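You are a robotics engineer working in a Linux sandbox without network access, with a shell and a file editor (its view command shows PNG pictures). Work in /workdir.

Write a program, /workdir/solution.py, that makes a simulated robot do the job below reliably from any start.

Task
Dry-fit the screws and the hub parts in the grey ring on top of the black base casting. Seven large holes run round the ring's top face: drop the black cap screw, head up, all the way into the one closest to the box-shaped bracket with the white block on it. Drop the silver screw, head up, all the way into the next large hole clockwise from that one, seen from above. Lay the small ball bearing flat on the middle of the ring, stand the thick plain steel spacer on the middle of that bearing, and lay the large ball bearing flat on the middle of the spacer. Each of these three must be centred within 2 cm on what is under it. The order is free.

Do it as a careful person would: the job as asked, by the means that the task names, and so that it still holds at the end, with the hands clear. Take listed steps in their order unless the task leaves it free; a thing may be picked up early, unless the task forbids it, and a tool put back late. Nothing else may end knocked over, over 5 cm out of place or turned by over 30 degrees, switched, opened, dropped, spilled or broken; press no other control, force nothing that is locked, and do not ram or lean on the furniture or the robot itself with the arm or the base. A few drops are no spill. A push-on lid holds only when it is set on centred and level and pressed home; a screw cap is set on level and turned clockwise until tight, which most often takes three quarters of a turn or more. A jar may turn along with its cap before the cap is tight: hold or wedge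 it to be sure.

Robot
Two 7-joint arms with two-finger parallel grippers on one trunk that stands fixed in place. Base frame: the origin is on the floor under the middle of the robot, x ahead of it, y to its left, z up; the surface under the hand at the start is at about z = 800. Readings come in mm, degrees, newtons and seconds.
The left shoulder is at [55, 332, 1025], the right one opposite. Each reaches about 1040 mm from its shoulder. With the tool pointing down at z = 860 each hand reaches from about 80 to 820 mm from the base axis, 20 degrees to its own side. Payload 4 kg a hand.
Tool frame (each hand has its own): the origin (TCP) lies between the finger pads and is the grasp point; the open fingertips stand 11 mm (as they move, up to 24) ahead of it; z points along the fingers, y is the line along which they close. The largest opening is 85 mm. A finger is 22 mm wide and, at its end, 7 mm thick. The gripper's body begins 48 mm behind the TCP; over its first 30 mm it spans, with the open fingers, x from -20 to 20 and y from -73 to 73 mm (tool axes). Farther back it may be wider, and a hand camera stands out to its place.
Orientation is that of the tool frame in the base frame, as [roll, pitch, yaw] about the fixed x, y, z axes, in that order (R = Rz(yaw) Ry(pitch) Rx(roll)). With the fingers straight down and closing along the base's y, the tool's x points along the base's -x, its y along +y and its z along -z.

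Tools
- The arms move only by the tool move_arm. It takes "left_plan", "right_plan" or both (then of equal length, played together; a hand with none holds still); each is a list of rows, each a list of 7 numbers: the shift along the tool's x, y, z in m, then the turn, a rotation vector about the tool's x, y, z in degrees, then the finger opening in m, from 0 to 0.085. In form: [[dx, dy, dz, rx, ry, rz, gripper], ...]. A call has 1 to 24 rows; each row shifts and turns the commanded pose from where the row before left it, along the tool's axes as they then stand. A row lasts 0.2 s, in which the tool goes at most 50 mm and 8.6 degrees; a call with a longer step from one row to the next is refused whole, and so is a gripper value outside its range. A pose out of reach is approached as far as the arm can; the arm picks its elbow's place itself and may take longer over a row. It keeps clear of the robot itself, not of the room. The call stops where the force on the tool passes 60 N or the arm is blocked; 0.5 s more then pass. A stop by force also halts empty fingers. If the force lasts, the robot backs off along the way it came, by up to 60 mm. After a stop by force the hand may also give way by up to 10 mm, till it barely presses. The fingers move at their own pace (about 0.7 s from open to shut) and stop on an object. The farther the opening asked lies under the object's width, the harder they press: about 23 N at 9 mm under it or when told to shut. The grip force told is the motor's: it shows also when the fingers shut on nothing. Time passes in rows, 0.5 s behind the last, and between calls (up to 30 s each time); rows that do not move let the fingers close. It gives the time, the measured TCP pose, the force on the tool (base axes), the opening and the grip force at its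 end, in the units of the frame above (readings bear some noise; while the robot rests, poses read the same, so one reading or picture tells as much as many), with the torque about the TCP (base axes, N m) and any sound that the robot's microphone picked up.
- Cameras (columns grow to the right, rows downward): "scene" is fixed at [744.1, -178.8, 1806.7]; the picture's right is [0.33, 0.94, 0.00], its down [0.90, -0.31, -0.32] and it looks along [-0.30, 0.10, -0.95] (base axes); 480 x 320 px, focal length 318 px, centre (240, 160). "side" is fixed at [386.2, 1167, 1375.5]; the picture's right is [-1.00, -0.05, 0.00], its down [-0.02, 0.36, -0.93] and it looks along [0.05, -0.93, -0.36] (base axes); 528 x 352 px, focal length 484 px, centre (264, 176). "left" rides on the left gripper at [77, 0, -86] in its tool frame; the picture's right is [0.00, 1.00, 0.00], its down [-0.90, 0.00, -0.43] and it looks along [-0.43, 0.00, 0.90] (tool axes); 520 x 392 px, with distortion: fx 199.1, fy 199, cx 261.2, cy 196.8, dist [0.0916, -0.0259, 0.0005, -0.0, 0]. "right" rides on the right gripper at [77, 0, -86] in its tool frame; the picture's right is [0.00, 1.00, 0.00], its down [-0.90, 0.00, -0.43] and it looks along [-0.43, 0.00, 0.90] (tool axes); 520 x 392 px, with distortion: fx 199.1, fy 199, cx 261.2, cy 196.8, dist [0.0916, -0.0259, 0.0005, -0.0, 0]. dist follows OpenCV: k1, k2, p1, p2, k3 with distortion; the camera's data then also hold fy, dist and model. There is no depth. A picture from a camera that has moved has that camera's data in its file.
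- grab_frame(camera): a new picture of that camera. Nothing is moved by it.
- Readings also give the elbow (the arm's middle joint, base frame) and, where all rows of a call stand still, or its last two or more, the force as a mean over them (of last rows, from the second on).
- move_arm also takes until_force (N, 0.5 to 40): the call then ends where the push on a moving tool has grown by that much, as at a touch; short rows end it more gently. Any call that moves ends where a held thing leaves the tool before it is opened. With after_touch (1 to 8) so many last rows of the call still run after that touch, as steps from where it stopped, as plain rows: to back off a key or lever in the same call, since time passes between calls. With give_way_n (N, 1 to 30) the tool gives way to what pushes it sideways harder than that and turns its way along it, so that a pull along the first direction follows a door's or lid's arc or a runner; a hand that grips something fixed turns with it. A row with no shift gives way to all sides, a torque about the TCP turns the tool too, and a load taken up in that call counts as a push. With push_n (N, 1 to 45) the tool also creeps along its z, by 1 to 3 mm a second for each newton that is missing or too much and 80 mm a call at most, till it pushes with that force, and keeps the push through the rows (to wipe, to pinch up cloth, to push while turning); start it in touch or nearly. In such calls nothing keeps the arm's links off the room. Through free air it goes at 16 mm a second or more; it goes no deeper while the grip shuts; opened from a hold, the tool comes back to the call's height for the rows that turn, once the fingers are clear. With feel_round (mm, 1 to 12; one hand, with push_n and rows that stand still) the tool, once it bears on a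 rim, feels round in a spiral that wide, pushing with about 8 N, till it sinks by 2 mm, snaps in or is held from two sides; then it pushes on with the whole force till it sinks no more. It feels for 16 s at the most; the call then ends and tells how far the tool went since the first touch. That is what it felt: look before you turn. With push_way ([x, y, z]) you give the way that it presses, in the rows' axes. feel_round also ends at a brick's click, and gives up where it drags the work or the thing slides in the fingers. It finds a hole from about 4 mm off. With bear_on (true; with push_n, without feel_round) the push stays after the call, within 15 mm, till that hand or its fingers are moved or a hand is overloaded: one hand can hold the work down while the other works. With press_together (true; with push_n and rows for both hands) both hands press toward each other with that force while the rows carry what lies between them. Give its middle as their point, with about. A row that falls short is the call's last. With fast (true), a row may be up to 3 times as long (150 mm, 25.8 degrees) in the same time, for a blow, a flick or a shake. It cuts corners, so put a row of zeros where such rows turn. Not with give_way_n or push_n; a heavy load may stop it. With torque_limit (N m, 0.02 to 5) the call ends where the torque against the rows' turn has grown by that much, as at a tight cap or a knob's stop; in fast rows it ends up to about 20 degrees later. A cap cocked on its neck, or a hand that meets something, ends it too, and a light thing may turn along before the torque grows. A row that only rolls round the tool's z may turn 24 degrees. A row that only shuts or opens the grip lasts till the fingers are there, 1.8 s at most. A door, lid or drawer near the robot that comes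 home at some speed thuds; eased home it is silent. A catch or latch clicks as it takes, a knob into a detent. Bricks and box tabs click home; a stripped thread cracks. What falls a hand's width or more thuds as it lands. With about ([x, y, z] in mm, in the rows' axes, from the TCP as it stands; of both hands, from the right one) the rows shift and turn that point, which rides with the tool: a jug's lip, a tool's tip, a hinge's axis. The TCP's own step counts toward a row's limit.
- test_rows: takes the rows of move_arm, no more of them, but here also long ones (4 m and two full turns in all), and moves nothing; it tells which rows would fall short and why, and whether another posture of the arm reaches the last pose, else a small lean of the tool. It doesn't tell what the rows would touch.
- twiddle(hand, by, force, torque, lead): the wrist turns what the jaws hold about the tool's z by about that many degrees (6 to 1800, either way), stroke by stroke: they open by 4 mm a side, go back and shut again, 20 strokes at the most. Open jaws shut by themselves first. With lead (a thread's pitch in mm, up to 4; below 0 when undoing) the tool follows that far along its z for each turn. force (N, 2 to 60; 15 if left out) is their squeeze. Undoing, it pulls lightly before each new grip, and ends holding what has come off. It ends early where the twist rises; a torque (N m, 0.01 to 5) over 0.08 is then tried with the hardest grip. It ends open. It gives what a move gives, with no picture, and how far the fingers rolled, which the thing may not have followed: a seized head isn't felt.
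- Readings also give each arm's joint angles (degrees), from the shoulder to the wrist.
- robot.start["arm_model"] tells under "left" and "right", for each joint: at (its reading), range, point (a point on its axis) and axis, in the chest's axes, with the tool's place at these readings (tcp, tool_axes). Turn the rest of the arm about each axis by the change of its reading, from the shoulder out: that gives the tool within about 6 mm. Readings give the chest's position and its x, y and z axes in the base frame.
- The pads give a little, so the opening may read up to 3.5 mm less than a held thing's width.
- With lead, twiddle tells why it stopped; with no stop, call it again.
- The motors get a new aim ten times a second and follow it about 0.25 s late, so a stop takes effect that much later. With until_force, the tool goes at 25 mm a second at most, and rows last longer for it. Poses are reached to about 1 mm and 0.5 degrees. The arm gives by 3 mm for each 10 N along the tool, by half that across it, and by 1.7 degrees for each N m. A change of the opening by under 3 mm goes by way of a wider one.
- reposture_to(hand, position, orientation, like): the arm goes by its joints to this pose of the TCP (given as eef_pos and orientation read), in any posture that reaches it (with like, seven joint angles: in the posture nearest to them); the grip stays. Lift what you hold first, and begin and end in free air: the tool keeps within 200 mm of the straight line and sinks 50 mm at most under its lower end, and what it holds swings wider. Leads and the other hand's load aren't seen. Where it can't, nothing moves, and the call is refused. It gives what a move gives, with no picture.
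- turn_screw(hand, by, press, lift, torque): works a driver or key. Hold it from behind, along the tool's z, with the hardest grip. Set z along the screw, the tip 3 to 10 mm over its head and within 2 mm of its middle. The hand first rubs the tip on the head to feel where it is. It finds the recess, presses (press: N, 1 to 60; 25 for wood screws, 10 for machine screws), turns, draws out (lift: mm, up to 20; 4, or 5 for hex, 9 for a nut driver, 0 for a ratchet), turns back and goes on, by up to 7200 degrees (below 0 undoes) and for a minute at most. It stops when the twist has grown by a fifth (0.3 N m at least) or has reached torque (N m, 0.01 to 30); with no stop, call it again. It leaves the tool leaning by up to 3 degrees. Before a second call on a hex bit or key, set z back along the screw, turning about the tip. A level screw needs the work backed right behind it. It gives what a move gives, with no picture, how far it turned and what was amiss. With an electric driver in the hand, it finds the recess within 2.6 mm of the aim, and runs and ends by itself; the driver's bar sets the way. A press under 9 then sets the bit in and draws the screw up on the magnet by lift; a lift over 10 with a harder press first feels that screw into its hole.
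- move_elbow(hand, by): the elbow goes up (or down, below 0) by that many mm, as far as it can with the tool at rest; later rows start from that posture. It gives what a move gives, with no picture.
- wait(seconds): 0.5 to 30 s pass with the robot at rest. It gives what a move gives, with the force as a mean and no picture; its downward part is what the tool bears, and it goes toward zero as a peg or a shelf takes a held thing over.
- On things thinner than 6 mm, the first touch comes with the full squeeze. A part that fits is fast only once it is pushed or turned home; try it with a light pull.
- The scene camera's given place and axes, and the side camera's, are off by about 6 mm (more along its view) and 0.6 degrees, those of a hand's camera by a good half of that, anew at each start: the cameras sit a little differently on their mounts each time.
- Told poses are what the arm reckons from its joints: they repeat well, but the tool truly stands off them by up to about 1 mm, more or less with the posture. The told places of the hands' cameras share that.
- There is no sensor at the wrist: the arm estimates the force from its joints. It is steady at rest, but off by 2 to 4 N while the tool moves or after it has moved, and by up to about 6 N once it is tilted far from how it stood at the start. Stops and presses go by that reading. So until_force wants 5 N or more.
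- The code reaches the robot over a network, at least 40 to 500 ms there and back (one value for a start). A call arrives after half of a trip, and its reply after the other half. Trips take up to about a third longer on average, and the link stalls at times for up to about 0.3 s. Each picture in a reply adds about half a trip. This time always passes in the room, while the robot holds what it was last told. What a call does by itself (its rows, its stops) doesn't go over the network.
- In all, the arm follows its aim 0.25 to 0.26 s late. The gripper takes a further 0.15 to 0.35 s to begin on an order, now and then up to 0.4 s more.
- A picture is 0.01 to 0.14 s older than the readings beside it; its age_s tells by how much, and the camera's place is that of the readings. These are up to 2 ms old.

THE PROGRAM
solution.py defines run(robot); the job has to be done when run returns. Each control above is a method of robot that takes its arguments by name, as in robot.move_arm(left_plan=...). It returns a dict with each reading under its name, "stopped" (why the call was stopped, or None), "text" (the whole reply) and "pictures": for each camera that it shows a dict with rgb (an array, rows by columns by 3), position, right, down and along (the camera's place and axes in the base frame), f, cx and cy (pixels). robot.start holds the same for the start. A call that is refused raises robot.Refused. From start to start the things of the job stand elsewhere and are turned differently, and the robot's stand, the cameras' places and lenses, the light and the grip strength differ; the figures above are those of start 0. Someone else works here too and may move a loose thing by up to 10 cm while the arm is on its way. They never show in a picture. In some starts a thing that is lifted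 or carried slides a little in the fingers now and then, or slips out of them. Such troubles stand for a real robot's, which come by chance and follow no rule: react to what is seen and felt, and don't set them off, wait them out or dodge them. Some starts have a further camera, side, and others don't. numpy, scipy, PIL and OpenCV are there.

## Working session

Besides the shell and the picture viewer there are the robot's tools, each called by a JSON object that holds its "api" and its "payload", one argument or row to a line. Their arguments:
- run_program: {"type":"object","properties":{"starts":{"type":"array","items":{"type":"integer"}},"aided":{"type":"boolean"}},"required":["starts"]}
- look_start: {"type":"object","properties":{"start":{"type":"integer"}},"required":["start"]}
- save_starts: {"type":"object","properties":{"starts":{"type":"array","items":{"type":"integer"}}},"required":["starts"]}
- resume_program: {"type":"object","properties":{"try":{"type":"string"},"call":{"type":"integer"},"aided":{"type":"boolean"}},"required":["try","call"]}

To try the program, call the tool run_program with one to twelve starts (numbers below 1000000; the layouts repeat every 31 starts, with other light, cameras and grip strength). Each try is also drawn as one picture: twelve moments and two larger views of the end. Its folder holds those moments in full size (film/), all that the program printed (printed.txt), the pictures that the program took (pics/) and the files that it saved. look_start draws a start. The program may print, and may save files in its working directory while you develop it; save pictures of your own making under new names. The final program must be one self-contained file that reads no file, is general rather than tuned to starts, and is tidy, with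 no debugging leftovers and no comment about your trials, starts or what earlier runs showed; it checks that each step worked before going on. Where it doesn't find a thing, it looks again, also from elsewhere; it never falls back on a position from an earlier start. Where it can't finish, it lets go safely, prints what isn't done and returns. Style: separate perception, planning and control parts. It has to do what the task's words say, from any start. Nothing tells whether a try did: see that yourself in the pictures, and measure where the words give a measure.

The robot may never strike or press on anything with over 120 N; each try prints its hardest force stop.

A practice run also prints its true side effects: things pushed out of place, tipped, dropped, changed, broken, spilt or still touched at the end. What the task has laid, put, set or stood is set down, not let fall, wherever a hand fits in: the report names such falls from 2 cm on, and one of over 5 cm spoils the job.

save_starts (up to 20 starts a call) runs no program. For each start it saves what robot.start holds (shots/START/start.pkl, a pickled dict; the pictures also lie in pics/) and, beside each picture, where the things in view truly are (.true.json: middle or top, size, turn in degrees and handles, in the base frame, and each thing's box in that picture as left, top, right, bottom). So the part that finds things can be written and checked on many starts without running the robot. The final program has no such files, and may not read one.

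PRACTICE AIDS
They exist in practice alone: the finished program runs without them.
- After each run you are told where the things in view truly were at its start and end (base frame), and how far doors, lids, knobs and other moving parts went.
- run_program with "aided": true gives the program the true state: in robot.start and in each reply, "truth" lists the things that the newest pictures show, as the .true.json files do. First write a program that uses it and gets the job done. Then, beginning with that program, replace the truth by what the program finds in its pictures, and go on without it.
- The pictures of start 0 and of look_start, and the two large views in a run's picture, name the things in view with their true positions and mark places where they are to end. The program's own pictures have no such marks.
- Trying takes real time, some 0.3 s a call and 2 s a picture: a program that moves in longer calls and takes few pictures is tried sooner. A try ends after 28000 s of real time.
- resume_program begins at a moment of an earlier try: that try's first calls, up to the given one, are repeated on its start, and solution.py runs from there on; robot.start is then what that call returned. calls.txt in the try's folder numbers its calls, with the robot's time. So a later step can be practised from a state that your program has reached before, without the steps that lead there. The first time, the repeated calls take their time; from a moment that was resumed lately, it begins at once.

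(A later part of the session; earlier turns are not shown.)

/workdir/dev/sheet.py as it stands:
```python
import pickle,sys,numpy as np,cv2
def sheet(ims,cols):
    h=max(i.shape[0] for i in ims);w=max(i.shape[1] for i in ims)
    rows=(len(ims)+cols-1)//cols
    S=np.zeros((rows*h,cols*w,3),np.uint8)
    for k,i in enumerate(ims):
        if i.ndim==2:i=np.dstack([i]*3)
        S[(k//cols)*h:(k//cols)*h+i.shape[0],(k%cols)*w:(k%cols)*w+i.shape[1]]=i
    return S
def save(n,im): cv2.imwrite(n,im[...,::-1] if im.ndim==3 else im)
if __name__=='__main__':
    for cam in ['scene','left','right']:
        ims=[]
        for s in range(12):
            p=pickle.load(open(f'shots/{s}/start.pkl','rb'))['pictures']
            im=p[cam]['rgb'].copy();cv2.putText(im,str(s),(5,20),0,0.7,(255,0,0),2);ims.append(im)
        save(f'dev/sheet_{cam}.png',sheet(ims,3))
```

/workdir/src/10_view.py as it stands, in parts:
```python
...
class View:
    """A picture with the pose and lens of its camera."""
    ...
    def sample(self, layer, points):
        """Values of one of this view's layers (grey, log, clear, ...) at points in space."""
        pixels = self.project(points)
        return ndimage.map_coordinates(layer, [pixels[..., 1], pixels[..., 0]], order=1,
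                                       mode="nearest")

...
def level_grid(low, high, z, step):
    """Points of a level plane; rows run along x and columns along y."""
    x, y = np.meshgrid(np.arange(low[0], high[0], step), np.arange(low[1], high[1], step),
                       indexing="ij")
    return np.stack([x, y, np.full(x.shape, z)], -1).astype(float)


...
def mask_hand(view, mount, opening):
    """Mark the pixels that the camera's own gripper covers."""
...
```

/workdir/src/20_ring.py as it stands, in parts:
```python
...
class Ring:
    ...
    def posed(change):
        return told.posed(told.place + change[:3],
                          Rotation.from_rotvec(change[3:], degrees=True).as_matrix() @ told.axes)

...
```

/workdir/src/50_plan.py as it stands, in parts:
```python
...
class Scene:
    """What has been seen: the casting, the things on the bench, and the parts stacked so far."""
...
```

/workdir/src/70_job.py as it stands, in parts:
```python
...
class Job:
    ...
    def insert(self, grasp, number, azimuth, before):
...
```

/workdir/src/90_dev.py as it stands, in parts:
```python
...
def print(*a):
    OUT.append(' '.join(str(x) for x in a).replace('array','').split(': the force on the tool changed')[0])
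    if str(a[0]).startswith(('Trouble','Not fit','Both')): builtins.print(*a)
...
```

```bash
cd /workdir && cat src/40_upright.py src/50_plan.py
```

```text
# An upright screw, seen from the side against an earlier picture without it

def change_between(before, after):
    """How much each pixel has changed, from 0 to 1, beyond a change of exposure."""
    rise = after.grey - before.grey
    shades = (before.grey // 16).astype(int)
    usual = np.array(ndimage.median(rise, shades, np.arange(16)))
    return np.tanh(np.abs(rise - usual[shades]) / 80)


def screw_flanks(radius, low, high):
    """Points on a cylinder's outline, with the way outward: x across the view, y toward it, z up."""
    points = lattice((-radius, radius), (0,), np.arange(low, high, 1.0))
    return points, np.sign(points) * [1, 0, 0]


def screw_end(radius, height, way):
    """The same for the rim that outlines a lower (way -1) or upper (1) end, seen from above."""
    points = radius * heading(-90 * way + np.linspace(-45, 45, 7)) + height * UP
    return points, np.tile(way * UP, (len(points), 1))


def fit_upright(view, change, outline, tip, way, shifts, rises, leans):
    """Fit a screw's outline to what has changed, in the upright plane through tip along way.

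    Gives its tip, how far it leans toward way, and the contrast along its weakest side.
    """
    facing = turn("z", azimuth_of(view.place - tip) - 90)
    sides = [(points @ facing.T, outward @ facing.T) for points, outward in outline]

    def contrasts(rows, gap):
        for points, outward in sides:
            ahead = rows[:, :1] + np.radians(rows[:, 2:]) * points[:, 2]
            placed = tip + points + ahead[..., None] * way + rows[:, 1, None, None] * UP
            yield (view.sample(change, placed - gap * outward)
                   - view.sample(change, placed + gap * outward)).mean(axis=1)

    rows = lattice(shifts, rises, leans)
    start = rows[np.argmax(sum(contrasts(rows, 2.0)))]
    best, _ = climb(lambda rows: sum(contrasts(rows, 1.0)), start, [0.5, 0.5, 1.5], rounds=5)
    shift, rise, lean = best
    return tip + shift * way + rise * UP, float(lean), float(min(contrasts(best[None], 2.0))[0])


def measure_hanging(view, before, screw, tip, way, bare):
    """The tip and the lean of a held screw of which the length bare shows; None if it isn't seen."""
    radius = screw.shank / 2
    outline = [screw_flanks(radius, 1.5, bare / 2), screw_flanks(radius, bare / 2, bare),
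               screw_end(radius - 1, 0, -1)]
    tip, lean, contrast = fit_upright(view, change_between(before, view), outline, tip, way,
                                      np.arange(-20, 21), np.arange(-12, 13), np.arange(-30, 31, 3))
    measure_hanging.contrast = contrast #DEV
    return (tip, lean) if contrast > 0.12 else None


def measure_standing(view, before, screw, hole):
    """How far a screw that stands in a hole is above its bottom; None if it isn't seen there."""
    radius, neck = screw.width / 2, screw.length - screw.head
    outline = [screw_flanks(radius, neck, screw.length), screw_end(radius - 0.5, screw.length, 1)]
    bottom = hole - HOLE_DEPTH * UP
    across = heading(azimuth_of(view.place - hole) + 90)
    tip, _, contrast = fit_upright(view, change_between(before, view), outline, bottom, across,
                                   np.arange(-3, 4), np.arange(-3, HOLE_DEPTH + 1), (0,))
    measure_standing.contrast = contrast #DEV
    return float(tip[2] - bottom[2]) if contrast > 0.08 else None


# ------------------------------------------------------------------------------------------------
# Planning
# ------------------------------------------------------------------------------------------------

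HIGH_HOVER = 110.0  # above a grasp: where the hand first looks closely, and where a lift ends
LOW_HOVER = 40.0    # above a grasp: where it looks last
SETTING_HOVER = 55.0


@dataclass(frozen=True, eq=False)
class Pose:
    """A hand's pose, or with arrays a run of them. The fingers always close along a level line."""
    place: np.ndarray
    azimuth: float  # of the side that bears the camera
    tilt: float     # how far the fingers are swung up that way from straight down

    @property
    def axes(self):
        ahead, tilt = heading(self.azimuth), np.radians(self.tilt)[..., None]
        x = np.cos(tilt) * ahead + np.sin(tilt) * UP
        z = np.sin(tilt) * ahead - np.cos(tilt) * UP
        return np.stack([x, np.cross(z, x), z], -1)

    def shifted(self, shift):
        return Pose(self.place + shift, self.azimuth, self.tilt)

    def raised(self, height):
        return self.shifted(height * UP)

    def gap_to(self, other):
        """The length of the way to another pose, and the turn on it."""
        return (float(np.linalg.norm(other.place - self.place)),
                float(np.hypot(other.azimuth - self.azimuth, other.tilt - self.tilt)))

    def line_to(self, other, step, angle):
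        """The run of poses to another one, at most so far and so much of a turn apart."""
        length, swing = self.gap_to(other)
        count = int(max(length / step, swing / angle)) + 2
        return Pose(*(np.linspace(getattr(self, name), getattr(other, name), count)[1:]
                      for name in ("place", "azimuth", "tilt")))


def pose_bringing(point, target, azimuth, tilt):
    """The pose so turned that brings a point of the tool frame to the target."""
    pose = Pose(target, azimuth, tilt)
    return pose.shifted(-pose.axes @ point)


# Where each hand rests, high over the bench, and joint angles like those it should have there.
REST = {"right": (Pose(np.array([400.0, -280.0, 1260.0]), 15.0, 50.0), [0, -25, 0, 100, 0, 60, 0]),
        "left": (Pose(np.array([350.0, 520.0, 1330.0]), 20.0, 55.0), [-50, -25, 0, 100, 0, 60, 0])}


class Reach:
    """What an arm reaches with its elbow up, judged by the lengths of its links."""

    def __init__(self, start, hand):
        model = start["arm_model"][hand]
        points = np.vstack([model["point"], model["tcp"]]) @ start["chest axes"] + start["chest position"]
        self.shoulder = np.append(points[0, :2], points[1, 2])
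        self.upper, self.fore, self.hand = np.linalg.norm(np.diff(points[1::2], axis=0), axis=1)

    def bearing(self, point):
        return azimuth_of(point - self.shoulder)

    def margin(self, pose):
        """How far a pose is within the arm's nearest limit, with a degree counted as 3 mm."""
        along = pose.axes[..., 2]
        wrist = pose.place - self.hand * along - self.shoulder
        span = np.linalg.norm(wrist, axis=-1)
        way = np.degrees(np.arctan2(wrist[..., 1], wrist[..., 0]))
        corner = (self.fore ** 2 + span ** 2 - self.upper ** 2) / (2 * self.fore * span)
        slope = (np.arcsin(wrist[..., 2] / span) - np.arccos(np.clip(corner, -1, 1)))[..., None]
        forearm = np.cos(slope) * heading(way) + np.sin(slope) * UP
        bend = np.degrees(np.arccos(np.clip((forearm * along).sum(axis=-1), -1, 1)))
        return np.min([span - 280, self.upper + self.fore - 10 - span, wrist[..., 0] - 40,
                       3 * (115 - bend), 3 * (190 - np.abs(pose.azimuth - way))], axis=0)


def hand_balls(opening, load):
    """Balls (x, y, z, radius in the tool frame) that cover the hand and a load of that radius."""
    half, tip = opening / 2, finger_reach(opening)
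    side = [(5, half + 3, tip - 5, 7), (-5, half + 3, tip - 5, 7), (0, half + 5, tip - 22, 12),
            (0, half + 10, tip - 42, 18), (0, half / 2 + 30, -48, 24), (62, 28, -165, 28)]
    middle = [(0, 0, 12, load), (-48, 0, -105, 24), (80, 0, -95, 34), (0, 0, -90, 44),
              (0, 0, -140, 48), (0, 0, -195, 48), (0, 0, -250, 48), (0, 0, -310, 55)]
    return np.vstack([side, np.array(side) * [1, -1, 1, 1], middle])


class Scene:
    """What has been seen: the casting, the things on the bench, and the parts stacked so far."""

    def __init__(self):
        self.ring = None
        self.bracket = None
        self.loose = {}
        self.stacked = {}

    def screw_holes(self):
        """The numbers of the large hole closest to the bracket and of the next one clockwise."""
        ways = np.array([azimuth_of(hole - self.ring.middle) for hole in self.ring.holes[:LARGE_HOLES]])
        closest = np.argmin(np.abs(nearest_turn(ways, self.bracket) - self.bracket))
        return [int(number) for number in np.argsort((ways[closest] - ways) % 360)[:2]]

    def stack_top(self):
        """The middle of what the next hub part is to be set on."""
        tops = [foot + part.height * UP for part, foot in self.stacked.items()]
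        return tops[-1] if tops else self.ring.middle - HUB_DEPTH * UP

    def casting_distance(self, points):
        own = Ring(self.ring.middle, self.bracket - azimuth_of(WHITE_BLOCK)).to_own(points)
        solids = [(np.hypot(own[..., 0], own[..., 1]) - radius, top) for radius, top in CASTING_ROUNDS]
        solids += [(np.linalg.norm(np.maximum(np.abs(own[..., :2] - box[:2]) - box[2:4], 0), axis=-1),
                    box[4]) for box in CASTING_BOXES]
        return np.min([solid_distance(beside, own[..., 2] - top) for beside, top in solids], axis=0)

    def clearance(self, pose, opening=OPEN, load=0.0, but=None):
        """The least gap from a hand to the casting and to every known thing but one."""
        balls = hand_balls(opening, load)
        points = pose.place[..., None, :] + balls[:, :3] @ np.swapaxes(pose.axes, -1, -2)
        gaps = [self.casting_distance(points)]
        feet = {thing: sighting.foot for thing, sighting in self.loose.items()} | self.stacked
        for thing, foot in feet.items():
            if thing is not but:
                beside = np.linalg.norm((points - foot)[..., :2], axis=-1) - thing.radius
                gaps.append(solid_distance(beside, points[..., 2] - foot[2] - thing.height))
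        return float((np.array(gaps) - balls[:, 3]).min())


def solid_distance(beside, above):
    """The distance to an upright solid from points so far beside it and above its top."""
    return np.hypot(np.maximum(beside, 0), np.maximum(above, 0))


def routes(scene, reach, start, goal, opening, load):
    """Lists of poses that lead in straight lines to goal, clear and within reach, shortest first."""
    room = min(40.0, *(scene.clearance(pose, opening, load) - 3 for pose in (start, goal)))
    slack = min(5.0, *(reach.margin(pose) - 5 for pose in (start, goal)))
    tilt = float(np.clip(goal.tilt, 20, 45))
    stations = [Pose(place, reach.bearing(place) + twist, tilt) for twist in (0, 50)
                for place in lattice((340, 430), (-280, -120, 40, 200), (960, 1100, 1250))]

    @functools.cache
    def is_clear(a, b):
        line = a.line_to(b, 20, 8)
        return reach.margin(line).min() > slack and scene.clearance(line, opening, load) > room

    def effort(route):
        return sum(np.dot(a.gap_to(b), (1, 2)) for a, b in itertools.pairwise(route))

    for count in range(3):
        found = [(start, *between, goal) for between in itertools.permutations(stations, count)]
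        for route in sorted(found, key=effort):
            if all(is_clear(a, b) for a, b in itertools.pairwise(route)):
                yield route[1:]


@dataclass
class Grasp:
    thing: object
    pose: Pose
    opening: float      # of the fingers on their way down
    point: np.ndarray   # in the tool frame: a screw's tip, or the middle of a hub part's foot
    setting_tilt: float  # of the hand, at which the thing stands as it is to be set


def screw_grasps(screw, sighting, reach):
    """Grasps by the head, which points to the camera's side, so that a level hand holds it upright."""
    lying = turn("z", sighting.azimuth) @ turn("y", -screw.droop) @ [1, 0, 0]
    head = sighting.foot + (screw.stem - screw.length / 2) * heading(sighting.azimuth) + screw.width / 2 * UP
    middle = reach.bearing(head)
    for azimuth in {nearest_turn(sighting.azimuth, middle + twist) for twist in (-15, 15)}:
        for tilt in (0.0, -6.0, -12.0, -18.0, -24.0, 6.0):
            corner = np.array([-np.sign(tilt) * FINGER_WIDTH / 2, 0, finger_reach(screw.width)])
            lowest = head - corner[0] * (abs(tilt) / 40 - 1) * heading(azimuth)
            pose = pose_bringing(corner, np.append(lowest[:2], sighting.foot[2] + 1.7), azimuth, tilt)
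            tip = (head - screw.stem * lying - pose.place) @ pose.axes
            yield Grasp(screw, pose, screw.width + 22, tip, 90 + tilt - screw.droop), 1.5 * abs(tilt)


def part_grasps(part, sighting, reach):
    """Grasps across a hub part, with the hand tilted so that it reaches the top of the casting."""
    for twist in range(-140, 141, 10):
        for tilt in (30.0, 38.0, 46.0, 54.0):
            azimuth = reach.bearing(sighting.foot) + twist
            corner = np.array([-FINGER_WIDTH / 2, 0, finger_reach(part.width)])
            lowest = sighting.foot + part.grip_low * UP - (50 - tilt) / 4 * heading(azimuth)
            pose = pose_bringing(corner, lowest, azimuth, tilt)
            foot = (sighting.foot - pose.place) @ pose.axes
            yield Grasp(part, pose, min(OPEN, part.width + 24), foot, tilt), 1.5 * tilt + 0.15 * abs(twist)


def setting_pose(scene, reach, grasp, top):
    """The pose at which a held hub part stands on top."""
    return pose_bringing(grasp.point, top, reach.bearing(scene.ring.middle), grasp.setting_tilt)


def plan_grasps(scene, reach, thing, near=None):
    """Clear grasps within reach, best first. Given near, those turned like that pose come first."""
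    is_screw = isinstance(thing, Screw)
    ranked = []
    for grasp, cost in (screw_grasps if is_screw else part_grasps)(thing, scene.loose[thing], reach):
        poses = [grasp.pose, grasp.pose.raised(HIGH_HOVER)]
        if not is_screw:
            poses.append(setting_pose(scene, reach, grasp, scene.stack_top()).raised(SETTING_HOVER))
        margin = min(reach.margin(pose) for pose in poses)
        ease = min(reach.margin(pose) for pose in poses[:2])
        room = min(scene.clearance(grasp.pose, grasp.opening, but=thing),
                   scene.clearance(grasp.pose.raised(LOW_HOVER).line_to(poses[1], 35, 9), but=thing))
        if margin > 0 and room > 1:
            cost += 3 * max(0, 30 - room) + 2 * max(0, 20 - margin) + 0.3 * max(0, 60 - ease)
            ranked.append((cost + (near.gap_to(grasp.pose)[1] if near else 0), grasp))
    return [grasp for _, grasp in sorted(ranked, key=lambda entry: entry[0])]


def inserting_azimuth(reach, grasp, hole):
    """The way the hand points as it sets a screw: as near to straight ahead as leaves the arm room."""
    def ease(azimuth):
        pose = pose_bringing(grasp.point, hole, azimuth, grasp.setting_tilt)
        return min(reach.margin(pose), 60) - 0.1 * abs(azimuth)

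    return max((0.0, -5.0, -10.0, -15.0, -20.0, -25.0), key=ease)


def watching_pose(ring, hole):
    """The left hand's pose beside the ring, from which its camera looks across a hole."""
    return Pose(np.array([hole[0], ring.middle[1] + 150, ring.middle[2] - 24]), -90.0, 65.0)


def search_poses(scene, reach, near):
    """Poses from which the hand's camera covers the bench, each the nearest to the one before."""
    for height in (200, 130):
        poses = []
        for place in lattice((300, 460), (-240, -60, 120, 320), (BENCH_Z + height,)):
            choices = (Pose(place, reach.bearing(place) + twist, tilt)
                       for tilt in (12.0, 25.0, 40.0) for twist in (0, 60, -60))
            poses += itertools.islice((pose for pose in choices
                                       if reach.margin(pose) > 10 and scene.clearance(pose) > 35), 1)
        while poses:
            pose = min(poses, key=lambda pose: level_distance(pose.place, near))
            poses.remove(pose)
            near = pose.place
            yield pose
```

```bash
cd /workdir && cat src/60_control.py src/70_job.py
```

```text
# ------------------------------------------------------------------------------------------------
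# Control
# ------------------------------------------------------------------------------------------------

class Trouble(Exception):
    """A step didn't go as planned."""


class Arm:
    """One arm with its gripper and its camera."""

    def __init__(self, robot, hand, scene):
        self.robot, self.hand, self.scene = robot, hand, scene
        self.reach = Reach(robot.start, hand)
        self.mount = CAMERA_PLACE
        self.opening = OPEN
        self.grasp = None
        self.note(robot.start, 180.0)

    def note(self, reply, azimuth):
        """Take in a call's readings; azimuth tells roughly how far round the hand has turned."""
        self.axes = Rotation.from_euler("xyz", reply[f"{self.hand}_orientation"], degrees=True).as_matrix()
        self.pose = Pose(np.array(reply[f"{self.hand}_eef_pos"], float),
                         nearest_turn(azimuth_of(self.axes[:, 1]) + 90, azimuth),
                         azimuth_of([-self.axes[2, 2], self.axes[2, 0]]))
        self.width = reply[f"{self.hand}_width"]
        self.stopped = reply["stopped"]
        self.reply = reply #DEV

    def to_base(self, point):
        return self.pose.place + self.axes @ point

    def to_tool(self, point):
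        return (point - self.pose.place) @ self.axes

    def look(self):
        view = View(self.robot.grab_frame(camera=self.hand)["pictures"][self.hand])
        return self.mounted(view)

    def mounted(self, view):
        mask_hand(view, self.mount, self.width)
        return view.posed(self.to_base(self.mount), self.axes @ CAMERA_AXES)

    def calibrate(self):
        """Learn where the camera sits from the open fingers in its picture, and give that view."""
        view = View(self.robot.grab_frame(camera=self.hand)["pictures"][self.hand])
        mount = fit_camera_mount(view, self.width)
        if mount is not None:
            self.mount = mount
        return self.mounted(view)

    def rows(self, route, step, angle):
        """The rows that lead through the poses of a route, and the hand's azimuth after each."""
        rows, azimuths = [], []
        place, axes = self.pose.place, self.axes
        for start, end in itertools.pairwise((self.pose, *route)):
            line = start.line_to(end, step, angle)
            for next_place, next_axes in zip(line.place, line.axes):
                swing = Rotation.from_matrix(axes.T @ next_axes).as_rotvec(degrees=True)
                rows.append(np.r_[(next_place - place) @ axes / 1000, swing, self.opening / 1000].tolist())
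                place, axes = next_place, next_axes
            azimuths += list(line.azimuth)
        return rows, azimuths

    def can_follow(self, route):
        rows, _ = self.rows(route, 150, 30)
        try:
            return "fall short" not in self.robot.test_rows(**{f"{self.hand}_plan": rows})["text"]
        except self.robot.Refused:
            return False

    def play(self, route, step, **options):
        """Run along a route until its end or a stop."""
        rows, azimuths = self.rows(route, step, 7.5)
        for first in range(0, len(rows), 24):
            reply = self.robot.move_arm(**{f"{self.hand}_plan": rows[first:first + 24]}, **options)
            self.note(reply, np.mean(azimuths[first:first + 24]))
            self.check_hold()
            if self.stopped:
                break

    def check_hold(self):
        if self.grasp and self.width < self.grasp.thing.width * 0.55:
            thing, self.grasp = self.grasp.thing, None
            raise Trouble(f"the {thing.name} has left the fingers")

    def move(self, *route, step=40.0):
        """Go through free air in straight lines."""
        self.play(route, step)
        length, swing = self.pose.gap_to(route[-1])
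        if self.stopped or length > 8 or swing > 3:
            raise Trouble(f"the {self.hand} hand ended {length:.0f} mm short: {self.stopped}")

    def settle(self, pose, within):
        """Go to a nearby pose, and again while the readings are farther off than within."""
        for _ in range(4):
            self.move(pose, step=15.0)
            if level_distance(self.pose.place, pose.place) < within:
                break

    def feel_to(self, pose, force=6.0):
        """Go slowly to a pose, and tell whether a touch has ended the move."""
        self.play([pose], 4.0, until_force=force)
        return bool(self.stopped)

    def feel_round(self):
        """Rub the held screw's tip lightly round where it stands, till it sinks."""
        reply = self.robot.move_arm(**{f"{self.hand}_plan": [[0, 0, 0, 0, 0, 0, self.opening / 1000]] * 3},
                                    push_n=4, feel_round=2.5, push_way=(-UP @ self.axes).tolist())
        self.note(reply, self.pose.azimuth)
        self.check_hold()

    def travel(self, goal):
        """Go round the casting to goal, and tell whether the arm had a way."""
        load = self.grasp.thing.radius + 15 if self.grasp else 0.0
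        for route in itertools.islice(routes(self.scene, self.reach, self.pose, goal, self.width, load), 4):
            if self.can_follow(route):
                self.move(*route)
                return True
        return False

    def reposture(self, pose, like):
        """Go by the joints to a pose high in free air, into a posture like the given one."""
        angles = Rotation.from_matrix(pose.axes).as_euler("xyz", degrees=True)
        try:
            reply = self.robot.reposture_to(hand=self.hand, position=pose.place.tolist(),
                                            orientation=angles.tolist(), like=like)
        except self.robot.Refused:
            return self.move(pose)
        self.note(reply, pose.azimuth)
        self.check_hold()
        if self.stopped:
            raise Trouble(f"the {self.hand} arm was stopped: {self.stopped}")

    def set_fingers(self, opening):
        self.opening = min(opening, OPEN)
        reply = self.robot.move_arm(**{f"{self.hand}_plan": [[0, 0, 0, 0, 0, 0, self.opening / 1000]]})
        self.note(reply, self.pose.azimuth)

    def release(self, by):
        self.grasp = None
        self.set_fingers(self.width + by)


# ------------------------------------------------------------------------------------------------
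# The job
# ------------------------------------------------------------------------------------------------

ATTEMPTS = 3


class Job:
    def __init__(self, robot):
        self.robot = robot
        self.scene = Scene()
        self.right = Arm(robot, "right", self.scene)
        self.left = Arm(robot, "left", self.scene)
        self.undone = [SILVER_SCREW, CAP_SCREW, *STACK]

    # Getting ready

    def unfold(self):
        """Bring both arms to their rest, with the cameras on top."""
        for arm in (self.left, self.right):
            arm.play([arm.pose.shifted([-35, 0, 1265 - arm.pose.place[2]])], 40.0)
        for arm in (self.left, self.right):
            arm.reposture(*REST[arm.hand])

    def survey_casting(self):
        """Find the ring and the bracket from afar, then measure the ring from close by."""
        arm, scene = self.right, self.scene
        rest = REST["right"][0]
        for shift in ((0, 0, 0), (50, 130, 30), (90, 0, 50), (50, -120, 30), (30, 280, 30)):
            arm.move(rest.shifted(shift))
            view = arm.calibrate()
            scene.ring = next(filter(None, (refine_ring(view, ring) for ring in search_ring(view))), None)
            scene.bracket = scene.ring and find_bracket(view, scene.ring)
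            if scene.bracket is not None:
                break
        else:
            raise Trouble("the ring and the bracket aren't to be seen")
        way = arm.reach.bearing(scene.ring.middle)
        arm.move(Pose(scene.ring.middle - 70 * heading(way) + 75 * UP, way, 50.0))
        scene.ring = refine_ring(arm.look(), scene.ring) or scene.ring

    # Finding and picking up

    def glance(self, low, high):
        """Look at the bench from low to high, note the things there, and give those seen."""
        view = self.right.look()
        low, high = np.maximum(low, BENCH_LOW), np.minimum(high, BENCH_HIGH)
        seen = find_things(view, self.undone, low, high, BENCH_Z, self.scene.casting_distance)
        self.scene.loose.update(seen)
        return seen

    def search(self, thing):
        """Look over the bench from one place after another until the thing is seen."""
        last = self.scene.loose.pop(thing, None)
        near = last.foot if last else (BENCH_LOW + BENCH_HIGH) / 2
        for pose in search_poses(self.scene, self.right.reach, near):
            if self.right.travel(pose) and thing in self.glance(BENCH_LOW, BENCH_HIGH):
                return
        raise Trouble(f"the {thing.name} isn't to be seen")

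    def close_in(self, thing):
        """Come down over a thing, looking again at each stage, and give the grasp that is left."""
        arm, scene = self.right, self.scene
        near = None
        if thing not in scene.loose:
            self.search(thing)
        for _ in range(10):
            grasps = plan_grasps(scene, arm.reach, thing, near)
            if not grasps:
                raise Trouble(f"no grasp of the {thing.name} is clear and within reach")
            goal = grasps[0].pose
            off, swing = level_distance(arm.pose.place, goal.place), arm.pose.gap_to(goal)[1]
            height = arm.pose.place[2] - goal.place[2]
            if off < 12 and swing < 10 and height < LOW_HOVER + 10:
                return grasps[0]
            if off < 30 and swing < 25 and height < HIGH_HOVER + 20:
                arm.move(goal.raised(LOW_HOVER), step=25.0)
            else:
                self.rise()
                if not any(arm.travel(grasp.pose.raised(HIGH_HOVER)) for grasp in grasps[:12]):
                    raise Trouble(f"the arm has no way to the {thing.name}")
            near, foot = arm.pose, scene.loose[thing].foot[:2]
            if thing not in self.glance(foot - 140, foot + 140):
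                self.rise()
                self.search(thing)
                near = None
        raise Trouble(f"the {thing.name} isn't seen twice in the same place")

    def pick(self, thing):
        arm = self.right
        grasp = self.close_in(thing)
        arm.opening = grasp.opening
        arm.settle(grasp.pose.raised(LOW_HOVER - 10), within=1.2)
        arm.feel_to(grasp.pose, force=8.0)
        if arm.pose.place[2] > grasp.pose.place[2] + 3.5:
            raise Trouble(f"the fingers met something on their way down to the {thing.name}")
        arm.set_fingers(0.0)
        if abs(arm.width - thing.width) > 1.5 + 0.04 * thing.width:
            width = arm.width
            arm.set_fingers(grasp.opening)
            raise Trouble(f"the fingers shut to {width:.0f} mm, which isn't the {thing.name}'s width")
        arm.grasp = grasp
        del self.scene.loose[thing]
        arm.move(grasp.pose.raised(HIGH_HOVER), step=25.0)
        return grasp

    # Screws

    def fit_screw(self, screw):
        arm, scene = self.right, self.scene
        number = scene.screw_holes()[0 if screw is CAP_SCREW else 1]
        hole = scene.ring.holes[number]
        grasp = self.pick(screw)
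        azimuth = inserting_azimuth(arm.reach, grasp, hole)
        ready = Pose(hole - 90 * heading(azimuth) + 120 * UP, azimuth, grasp.setting_tilt)
        if not arm.travel(ready):
            raise Trouble("the arm has no way to the ring")
        watching = watching_pose(scene.ring, hole)
        self.left.move(watching.shifted([-60, 200, 110]), watching.shifted([0, 70, 30]), watching)
        before = self.left.calibrate()
        self.insert(grasp, number, azimuth, before)
        arm.release(by=16.0)
        arm.move(arm.pose.raised(35), ready, step=25.0)
        height = measure_standing(self.watch(number), before, screw, scene.ring.holes[number])
        print('standing', height, measure_standing.contrast) #DEV
        if height is None or height > 4:
            raise Trouble(f"the {screw.name} isn't seen at the bottom of its hole")

    def watch(self, number):
        """A picture of the left camera, placed by the ring's holes other than that one."""
        view = register(self.left.look(), self.scene.ring, skip=[number])
        if view is None:
            raise Trouble("the left camera doesn't make out the ring's holes")
        return view

    def line_up(self, grasp, number, azimuth, before):
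        """Hold a screw upright over its hole, and measure both; give where the hole is."""
        arm, scene = self.right, self.scene
        for _ in range(3):
            hole = scene.ring.holes[number]
            arm.settle(pose_bringing(grasp.point, hole + 12 * UP, azimuth, grasp.setting_tilt), within=3.0)
            scene.ring = refine_ring(arm.look(), scene.ring, least=5) or scene.ring
            tip = arm.to_base(grasp.point)
            corner = arm.to_base([-FINGER_WIDTH / 2, 0, finger_reach(arm.width)])
            bare = np.clip(corner[2] - tip[2] - 8, 10, 24)
            seen = measure_hanging(self.watch(number), before, grasp.thing, tip, heading(azimuth), bare)
            print('hanging', seen and (seen[0]-tip, seen[1]), measure_hanging.contrast, bare, 'hole', scene.ring.holes[number]) #DEV
            if seen is None:
                raise Trouble(f"the {grasp.thing.name} isn't seen under the fingers")
            grasp.point = arm.to_tool(seen[0])
            if abs(seen[1]) < 2.5:
                return scene.ring.holes[number]
            grasp.setting_tilt = arm.pose.tilt + seen[1]
        raise Trouble(f"the {grasp.thing.name} doesn't hang upright")

    def insert(self, grasp, number, azimuth, before):
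        arm = self.right
        for _ in range(3):
            hole = self.line_up(grasp, number, azimuth, before)
            mouth = pose_bringing(grasp.point, hole, azimuth, grasp.setting_tilt)
            corner = arm.to_base([-FINGER_WIDTH / 2, 0, finger_reach(arm.width)])
            depth = min(20.0, corner[2] - arm.to_base(grasp.point)[2] - 7)
            arm.settle(mouth.raised(4), within=0.8)
            arm.feel_to(mouth.raised(-depth), force=5.0)
            print('inserted', arm.to_base(grasp.point) - hole) #DEV
            if mouth.place[2] - arm.pose.place[2] < 4:
                arm.feel_round()
                print('felt round', arm.to_base(grasp.point) - hole) #DEV
            if mouth.place[2] - arm.pose.place[2] > min(9.0, depth - 2):
                return
            arm.move(mouth.raised(8))
        raise Trouble(f"the {grasp.thing.name} doesn't go into its hole")

    # Hub parts

    def fit_part(self, part):
        arm, scene = self.right, self.scene
        grasp = self.pick(part)
        top = scene.stack_top()
        if not arm.travel(setting_pose(scene, arm.reach, grasp, top).raised(SETTING_HOVER)):
            raise Trouble("the arm has no way to the ring")
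        held = self.spot_part(part, arm.to_base(grasp.point))
        print('held', held is not None and arm.to_tool(held) - grasp.point) #DEV
        if held is not None:
            grasp.point = arm.to_tool(held) * [1, 0, 1]
        seat = setting_pose(scene, arm.reach, grasp, top)
        arm.settle(seat.raised(20), within=1.5)
        touched = arm.feel_to(seat.raised(-8), force=7.0)
        height = arm.pose.place[2] - seat.place[2]
        print('touch', touched, height) #DEV
        if not touched or height > 7:
            raise Trouble(f"the {part.name} doesn't come to rest on its seat")
        arm.release(by=9.0)
        arm.move(arm.pose.raised(LOW_HOVER + 10), step=15.0)
        arm.set_fingers(OPEN)
        foot = self.spot_part(part, top)
        print('set', foot is not None and foot - top) #DEV
        if foot is None or level_distance(foot, top) > 12:
            raise Trouble(f"the {part.name} isn't seen on the middle of its seat")
        scene.stacked[part] = foot

    def spot_part(self, part, foot):
        """Where the foot of a part is that should be near this place; None if it isn't seen."""
        sightings = find_part(self.right.look(), part, foot[:2] - 30, foot[:2] + 30, foot[2])
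        print('spot', part.name, [(s.foot - foot, s.score) for s in sightings[:2]]) #DEV
        return sightings[0].foot if sightings and sightings[0].score > 0.7 * part.sure else None

    # Keeping out of harm's way

    def rise(self):
        """Lift the right hand straight up, clear of what is on the bench or on the ring."""
        arm, ring = self.right, self.scene.ring
        over_ring = ring and level_distance(arm.pose.place, ring.middle) < 130
        lift = (ring.middle[2] + 100 if over_ring else BENCH_Z + 110) - arm.pose.place[2]
        if lift > 5:
            arm.play([arm.pose.raised(lift)], 25.0)

    def put_back(self):
        """Set what the right hand holds down where it was picked up."""
        arm = self.right
        grasp = arm.grasp
        if not arm.travel(grasp.pose.raised(HIGH_HOVER)):
            raise Trouble(f"the arm has no way to put the {grasp.thing.name} back")
        arm.feel_to(grasp.pose.raised(-3))
        arm.release(by=20.0)
        self.rise()

    def withdraw(self):
        """Bring both hands to their rest, empty and open."""
        self.rise()
        if self.left.pose.gap_to(REST["left"][0])[0] > 20:
            self.left.move(self.left.pose.shifted([0, 70, 30]), self.left.pose.shifted([-60, 200, 110]),
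                           REST["left"][0])
        self.go_to_rest()
        if self.right.grasp:
            self.put_back()
            self.go_to_rest()
        if self.right.opening != OPEN:
            self.right.set_fingers(OPEN)

    def go_to_rest(self):
        arm = self.right
        rest, like = REST["right"]
        if arm.pose.place[2] < rest.place[2] - 15 and not arm.travel(rest):
            raise Trouble("the arm has no way back to its rest")
        arm.reposture(rest, like)

    def attempt(self, step, *things):
        """Do a step, beginning anew after any trouble, and tell whether it has worked."""
        for _ in range(ATTEMPTS):
            try:
                self.withdraw()
                step(*things)
                return True
            except (Trouble, self.robot.Refused) as trouble:
                print(f"Trouble: {trouble}.")
        return False

    def work(self):
        self.unfold()
        if not self.attempt(self.survey_casting):
            return
        for screw in (SILVER_SCREW, CAP_SCREW):
            if self.attempt(self.fit_screw, screw):
                self.undone.remove(screw)
        for part in STACK:
            if not self.attempt(self.fit_part, part):
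                break
            self.undone.remove(part)


def run(robot):
    job = Job(robot)
    try:
        job.work()
        job.withdraw()
    except (Trouble, robot.Refused) as trouble:
        print(f"Trouble: {trouble}.")
    if job.undone:
        print("Not fitted:", ", ".join(thing.name for thing in job.undone))
    else:
        print("Both screws and the three hub parts are fitted.")
```

```bash
cd /workdir && cat src/90_dev.py dev/build.py dev/mod.py dev/show.py; ls dev; ls -d runs/* tries/* 2>/dev/null | head -50; ls shots | head -50
```

```text
import pickle, time, traceback
np.set_printoptions(precision=1, suppress=True, linewidth=200)
NAMES={'cap screw':CAP_SCREW,'zinc screw':SILVER_SCREW,'small ball bearing':SMALL_BEARING,'large steel spacer':SPACER,'large ball bearing':LARGE_BEARING}
TNAME={v:k for k,v in NAMES.items()}
import builtins
OUT=[]
def print(*a):
    OUT.append(' '.join(str(x) for x in a).replace('array','').split(': the force on the tool changed')[0])
    if str(a[0]).startswith(('Trouble','Not fit','Both')): builtins.print(*a)
LOG=[]; TRUTH={}; JOB=[]
class Spy:
    def __init__(s, robot): s.r=robot; s.start=robot.start; s.Refused=robot.Refused; s.n=0; s.pic=None
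    def __getattr__(s, name):
        def call(**kw):
            s.n+=1
            try: r=getattr(s.r,name)(**kw)
            except s.r.Refused as e:
                print('   #%d'%s.n,name,'REFUSED',e); raise
            if name=='grab_frame':
                s.pic=r['pictures'][kw['camera']]
                T={t['name']:t for t in r.get('truth',[])}
                s.T=T
                for n in NAMES:
                    if n in T and n in TRUTH and np.abs(np.subtract(T[n]['centre'],TRUTH[n]['centre'])).max()>1.5:
                        print('      truth:',n,T[n]['centre'],'tilt',T[n].get('tilt'),'yaw',T[n].get('yaw'))
                TRUTH.update(T)
                print('   #%d'%s.n,'picture',kw['camera'],'log',len(LOG))
            elif name=='test_rows':
                if 'short' in r['text']: print('   #%d'%s.n,r['text'][:330])
            else:
                h=kw.get('hand') or ('left' if 'left_plan' in kw else 'right')
                print('   #%d'%s.n,'t%.0f'%r['time'],name[:4],h[0].upper(),len(kw.get(h+'_plan',[])),r[h+'_eef_pos'],'w',r[h+'_width'],'F',r[h+'_ft_force'],'q',[round(v) for v in r[h+'_joint angles']],'el',[round(v) for v in r[h+'_elbow']],r['stopped'] or '',[l for l in r['text'].split('\n') if 'sound' in l or 'heard' in l or 'reach' in l or 'felt' in l] or '')
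            return r
        return call
_mounted=Arm.mounted
def mounted(self, view):
    v=_mounted(self, view); sc=self.scene
    LOG.append(dict(hand=self.hand,pic=self.robot.pic,place=v.place,axes=v.axes,mount=self.mount,width=self.width,tcp=self.pose.place,tool=self.axes,az=self.pose.azimuth,tilt=self.pose.tilt,
        truth=dict(self.robot.T),n=self.robot.n,who=[f.name for f in traceback.extract_stack()[-6:-1]],ring=sc.ring and (sc.ring.middle,sc.ring.yaw),bracket=sc.bracket,
        rtcp=JOB[0].right.pose.place,rtool=JOB[0].right.axes,grasp=JOB[0].right.grasp and (JOB[0].right.grasp.thing.name,JOB[0].right.grasp.point)))
    return v
Arm.mounted=mounted
_init=Job.__init__
def init(self, robot): _init(self, robot); JOB.append(self)
Job.__init__=init
_find_things=find_things
def find_things(view, things, low, high, floor, *a):
    seen=_find_things(view, things, low, high, floor, *a)
    T=LOG[-1]['truth']
    if CHEAT and SILVER_SCREW in things:
        seen.pop(SILVER_SCREW,None)
        if 'zinc screw' in T:
            c=np.array(T['zinc screw']['centre'][:2])
            f=[s for s in find_screw(view,SILVER_SCREW,c-8,c+8,floor) if level_distance(s.foot,c)<15]
            if f: seen[SILVER_SCREW]=f[0]
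    print('      seen:',[(t.name[:7],s.foot[:2],round(s.score,2),round(s.azimuth),s.foot[:2]-T[TNAME[t]]['centre'][:2] if TNAME[t] in T else None) for t,s in seen.items()])
    return seen
_run=run
def run(robot):
    try: _run(Spy(robot))
    finally: pickle.dump(LOG,open('log.pkl','wb')); open('dev.txt','w').write('\n'.join(OUT))

import sys,glob,re
mode=sys.argv[1]
src=''.join(open(f).read() for f in sorted(glob.glob('/workdir/src/[0-8]*.py')))
if mode=='final': src=''.join(l for l in src.splitlines(True) if '#DEV' not in l)
else:
    src+=open('/workdir/src/90_dev.py').read()+'\nCHEAT=%s\n'%(mode=='cheat')
    for f in sys.argv[2:]: src+=open(f).read()
open('/workdir/solution.py','w').write(src);compile(src,'solution.py','exec');print(len(src.splitlines()),'lines')
import glob,pickle,json,sys,time
sys.path.insert(0,'/workdir/dev')
from sheet import sheet,save
for _f in sorted(glob.glob('/workdir/src/[0-8]*.py')): exec(compile(open(_f).read(),_f,'exec'))
np.set_printoptions(precision=2,suppress=True,linewidth=170)
def start(s): return pickle.load(open(f'/workdir/shots/{s}/start.pkl','rb'))
def start_truth(s):
    T={}
    for f in glob.glob(f'/workdir/shots/{s}/pics/*.true.json'):
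        for t in json.load(open(f))['things']: T[t['name']]=t
    return T
NAMES={'cap screw':CAP_SCREW,'zinc screw':SILVER_SCREW,'small ball bearing':SMALL_BEARING,'large steel spacer':SPACER,'large ball bearing':LARGE_BEARING}
import sys,cv2,numpy as np,glob,os
sys.path.insert(0,'/workdir/dev')
from sheet import sheet
# show.py out cols scale files...
out,cols,k=sys.argv[1],int(sys.argv[2]),float(sys.argv[3])
ims=[]
for f in sys.argv[4:]:
    box=None
    if '@' in f: f,b=f.split('@');box=[int(v) for v in b.split(',')]
    im=cv2.imread(f)
    if box: im=im[box[1]:box[3],box[0]:box[2]]
    im=cv2.resize(im,None,fx=k,fy=k,interpolation=cv2.INTER_CUBIC if k>1 else cv2.INTER_AREA)
    cv2.putText(im,os.path.basename(f)[:-4],(4,14),0,0.45,(0,0,255),1);ims.append(im)
cv2.imwrite(out,sheet(ims,cols))
base.py
build.py
cam.py
kin.py
lib.py
mod.py
sheet.py
sheet_left.png
sheet_right.png
sheet_scene.png
show.py
z.png
z2.png
runs/003_start3
runs/004_start3
runs/005_start3
runs/006_start3
runs/007_start0
runs/007_start2
runs/007_start7
runs/007_start9
runs/008_start3
runs/009_start3
runs/010_start3
runs/011_start0
runs/011_start1
runs/011_start2
runs/011_start4
runs/011_start5
runs/011_start6
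runs/011_start7
runs/011_start8
runs/012_start2
runs/013_start2
runs/013_start8
0
1
10
11
12
13
14
15
16
17
18
19
2
20
21
22
23
24
25
26
27
28
29
3
30
4
5
6
7
8
9
```

```bash
cd /workdir && cat dev/sheet.py; cat > /tmp/a.py <<'E'
import sys; sys.path.insert(0,'/workdir/dev')
from mod import *
for r in ['008_start3']+['011_start%d'%i for i in (0,1,2,4,5,6,7,8)]:
    L=pickle.load(open(f'/workdir/runs/{r}/log.pkl','rb'))
    print(r,len(L),[(i,e['who'][-3] if e['who'][-2]=='glance' else '') for i,e in enumerate(L) if 'glance' in e['who'] and 'zinc screw' in e['truth'] and e['truth']['zinc screw']['centre'][2]<900])
print(L[3]['truth'].keys()); print(L[3]['truth'].get('zinc screw'))
E
python /tmp/a.py; python dev/show.py /tmp/s.png 2 1.5 start0/pics/000_scene.png start0/pics/000_side.png start0/pics/000_left.png start0/pics/000_right.png
```

```text
import pickle,sys,numpy as np,cv2
def sheet(ims,cols):
    h=max(i.shape[0] for i in ims);w=max(i.shape[1] for i in ims)
    rows=(len(ims)+cols-1)//cols
    S=np.zeros((rows*h,cols*w,3),np.uint8)
    for k,i in enumerate(ims):
        if i.ndim==2:i=np.dstack([i]*3)
        S[(k//cols)*h:(k//cols)*h+i.shape[0],(k%cols)*w:(k%cols)*w+i.shape[1]]=i
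    return S
def save(n,im): cv2.imwrite(n,im[...,::-1] if im.ndim==3 else im)
if __name__=='__main__':
    for cam in ['scene','left','right']:
        ims=[]
        for s in range(12):
            p=pickle.load(open(f'shots/{s}/start.pkl','rb'))['pictures']
            im=p[cam]['rgb'].copy();cv2.putText(im,str(s),(5,20),0,0.7,(255,0,0),2);ims.append(im)
        save(f'dev/sheet_{cam}.png',sheet(ims,3))
008_start3 29 [(2, 'search'), (3, 'close_in'), (4, 'close_in')]
011_start0 33 [(2, 'search'), (3, 'close_in'), (4, 'close_in')]
011_start1 38 [(2, 'search'), (3, 'close_in'), (4, 'close_in')]
011_start2 37 [(2, 'search'), (3, 'close_in'), (4, 'close_in')]
011_start4 29 [(2, 'search'), (3, 'close_in'), (4, 'close_in')]
011_start5 35 [(2, 'search'), (3, 'close_in'), (4, 'close_in')]
011_start6 30 [(2, 'search'), (3, 'close_in'), (4, 'close_in')]
011_start7 30 [(2, 'search'), (3, 'close_in'), (4, 'close_in')]
011_start8 42 [(2, 'search'), (3, 'close_in'), (4, 'close_in')]
dict_keys(['cap screw', 'front ring hole', 'zinc screw', 'front left ring hole', 'small ball bearing', 'gear ring face', 'large steel spacer', 'large ball bearing', 'oil bottle', 'route card', 'oil bottle cap', 'pre-inked stamp', 'rubber mallet', 'base casting', 'pin tray', 'cordless driver'])
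{'name': 'zinc screw', 'centre': [532.0, 200.0, 805.0], 'size': [12.0, 12.0, 38.0], 'yaw': -90.0, 'tilt': 86, 'foot_top_z': [796.0, 814.0]}
```

View /tmp/s.png

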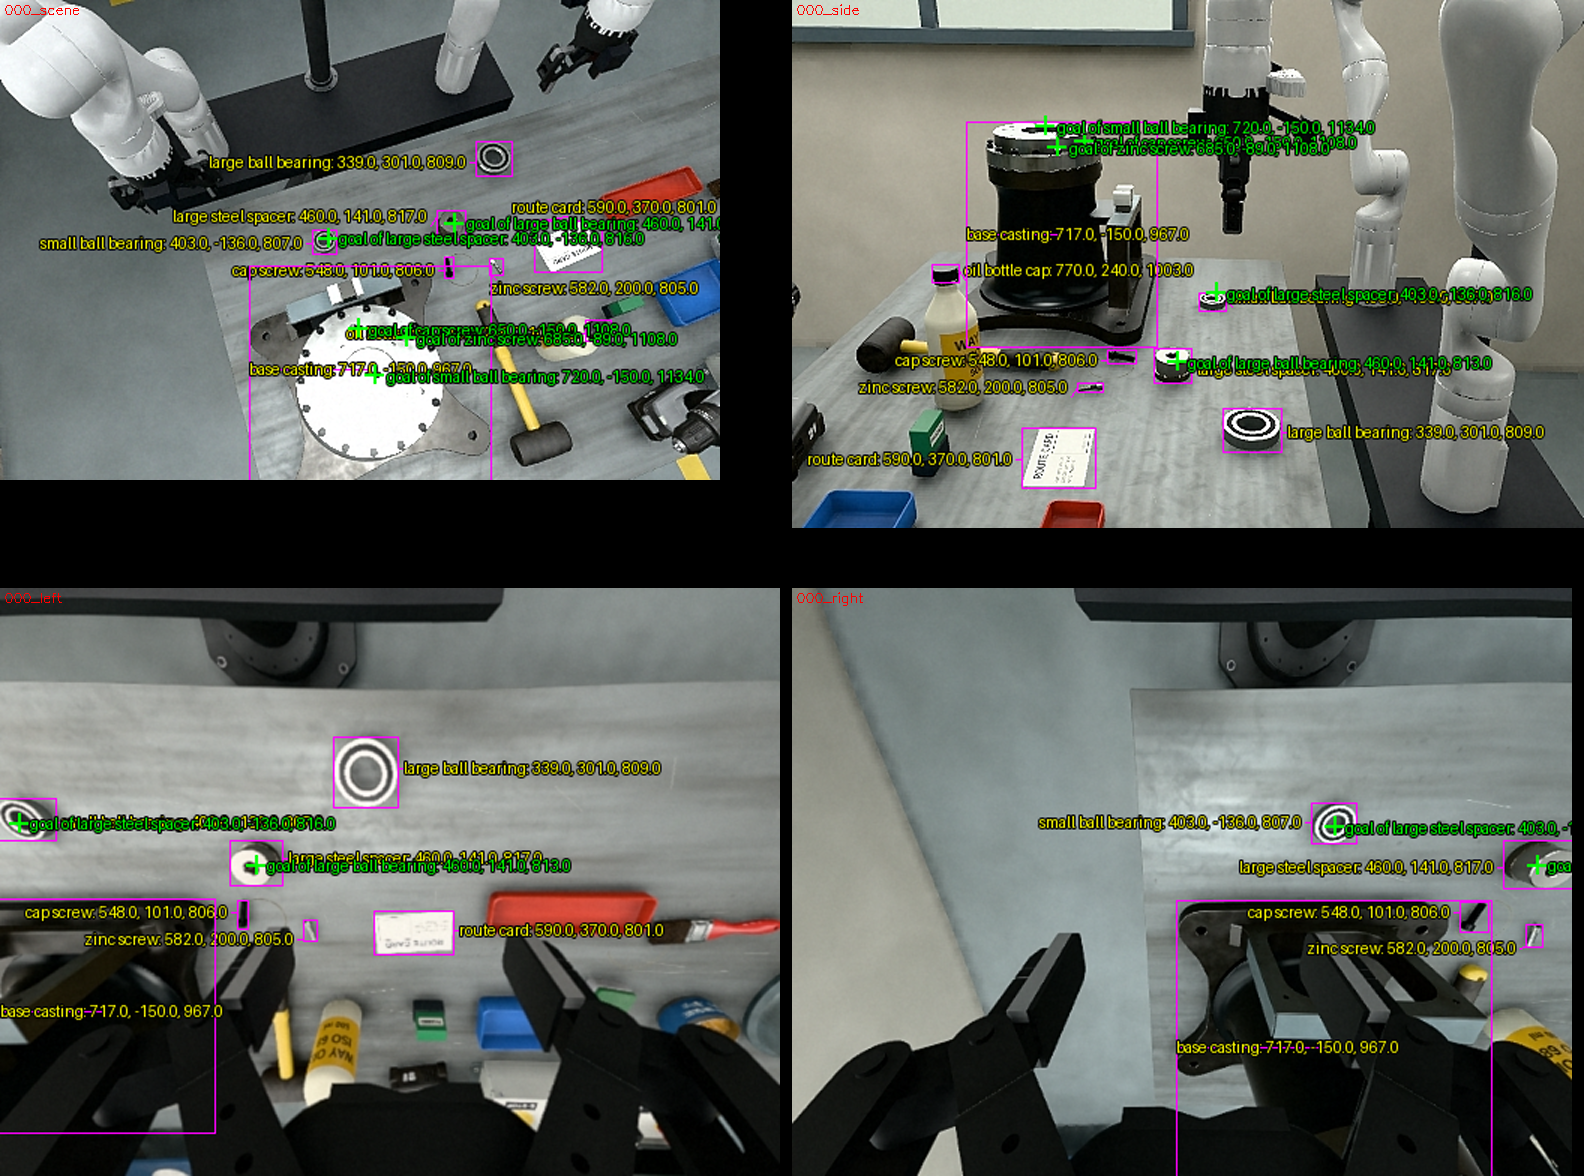

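```bash
cd /workdir && cat > dev/logs.py <<'E'
from mod import *
def load(r): return pickle.load(open(f'/workdir/runs/{r}/log.pkl','rb'))
def view_of(e):
    v=View(e['pic']); mask_hand(v,e['mount'],e['width']); return v.posed(e['place'],e['axes'])
def scene_of(e):
    sc=Scene(); sc.ring=Ring(*e['ring']); sc.bracket=e['bracket']; return sc
def top(v,c,half,z,step):
    g=level_grid(np.array(c[:2])-half,np.array(c[:2])+half,z,step)
    im=np.dstack([v.sample(v.rgb[...,k],g) for k in range(3)]).clip(0,255).astype(np.uint8)
    return im[::-1,::-1].copy()
RUNS=['008_start3']+['011_start%d'%i for i in (0,1,2,4,5,6,7,8)]
E
cat > /tmp/a.py <<'E'
import sys; sys.path.insert(0,'/workdir/dev')
from logs import *
ims=[]
for k in (2,3,4):
  for r in RUNS:
    e=load(r)[k]; v=view_of(e)
    ims.append(top(v,e['truth']['zinc screw']['centre'],35,805,0.4))
save('/tmp/s.png',sheet(ims,9))
ims=[load(r)[k]['pic']['rgb'] for r in RUNS[:3] for k in (2,3,4)]
save('/tmp/s2.png',sheet(ims,3))
E
python /tmp/a.py
```

```text
(no output)
```

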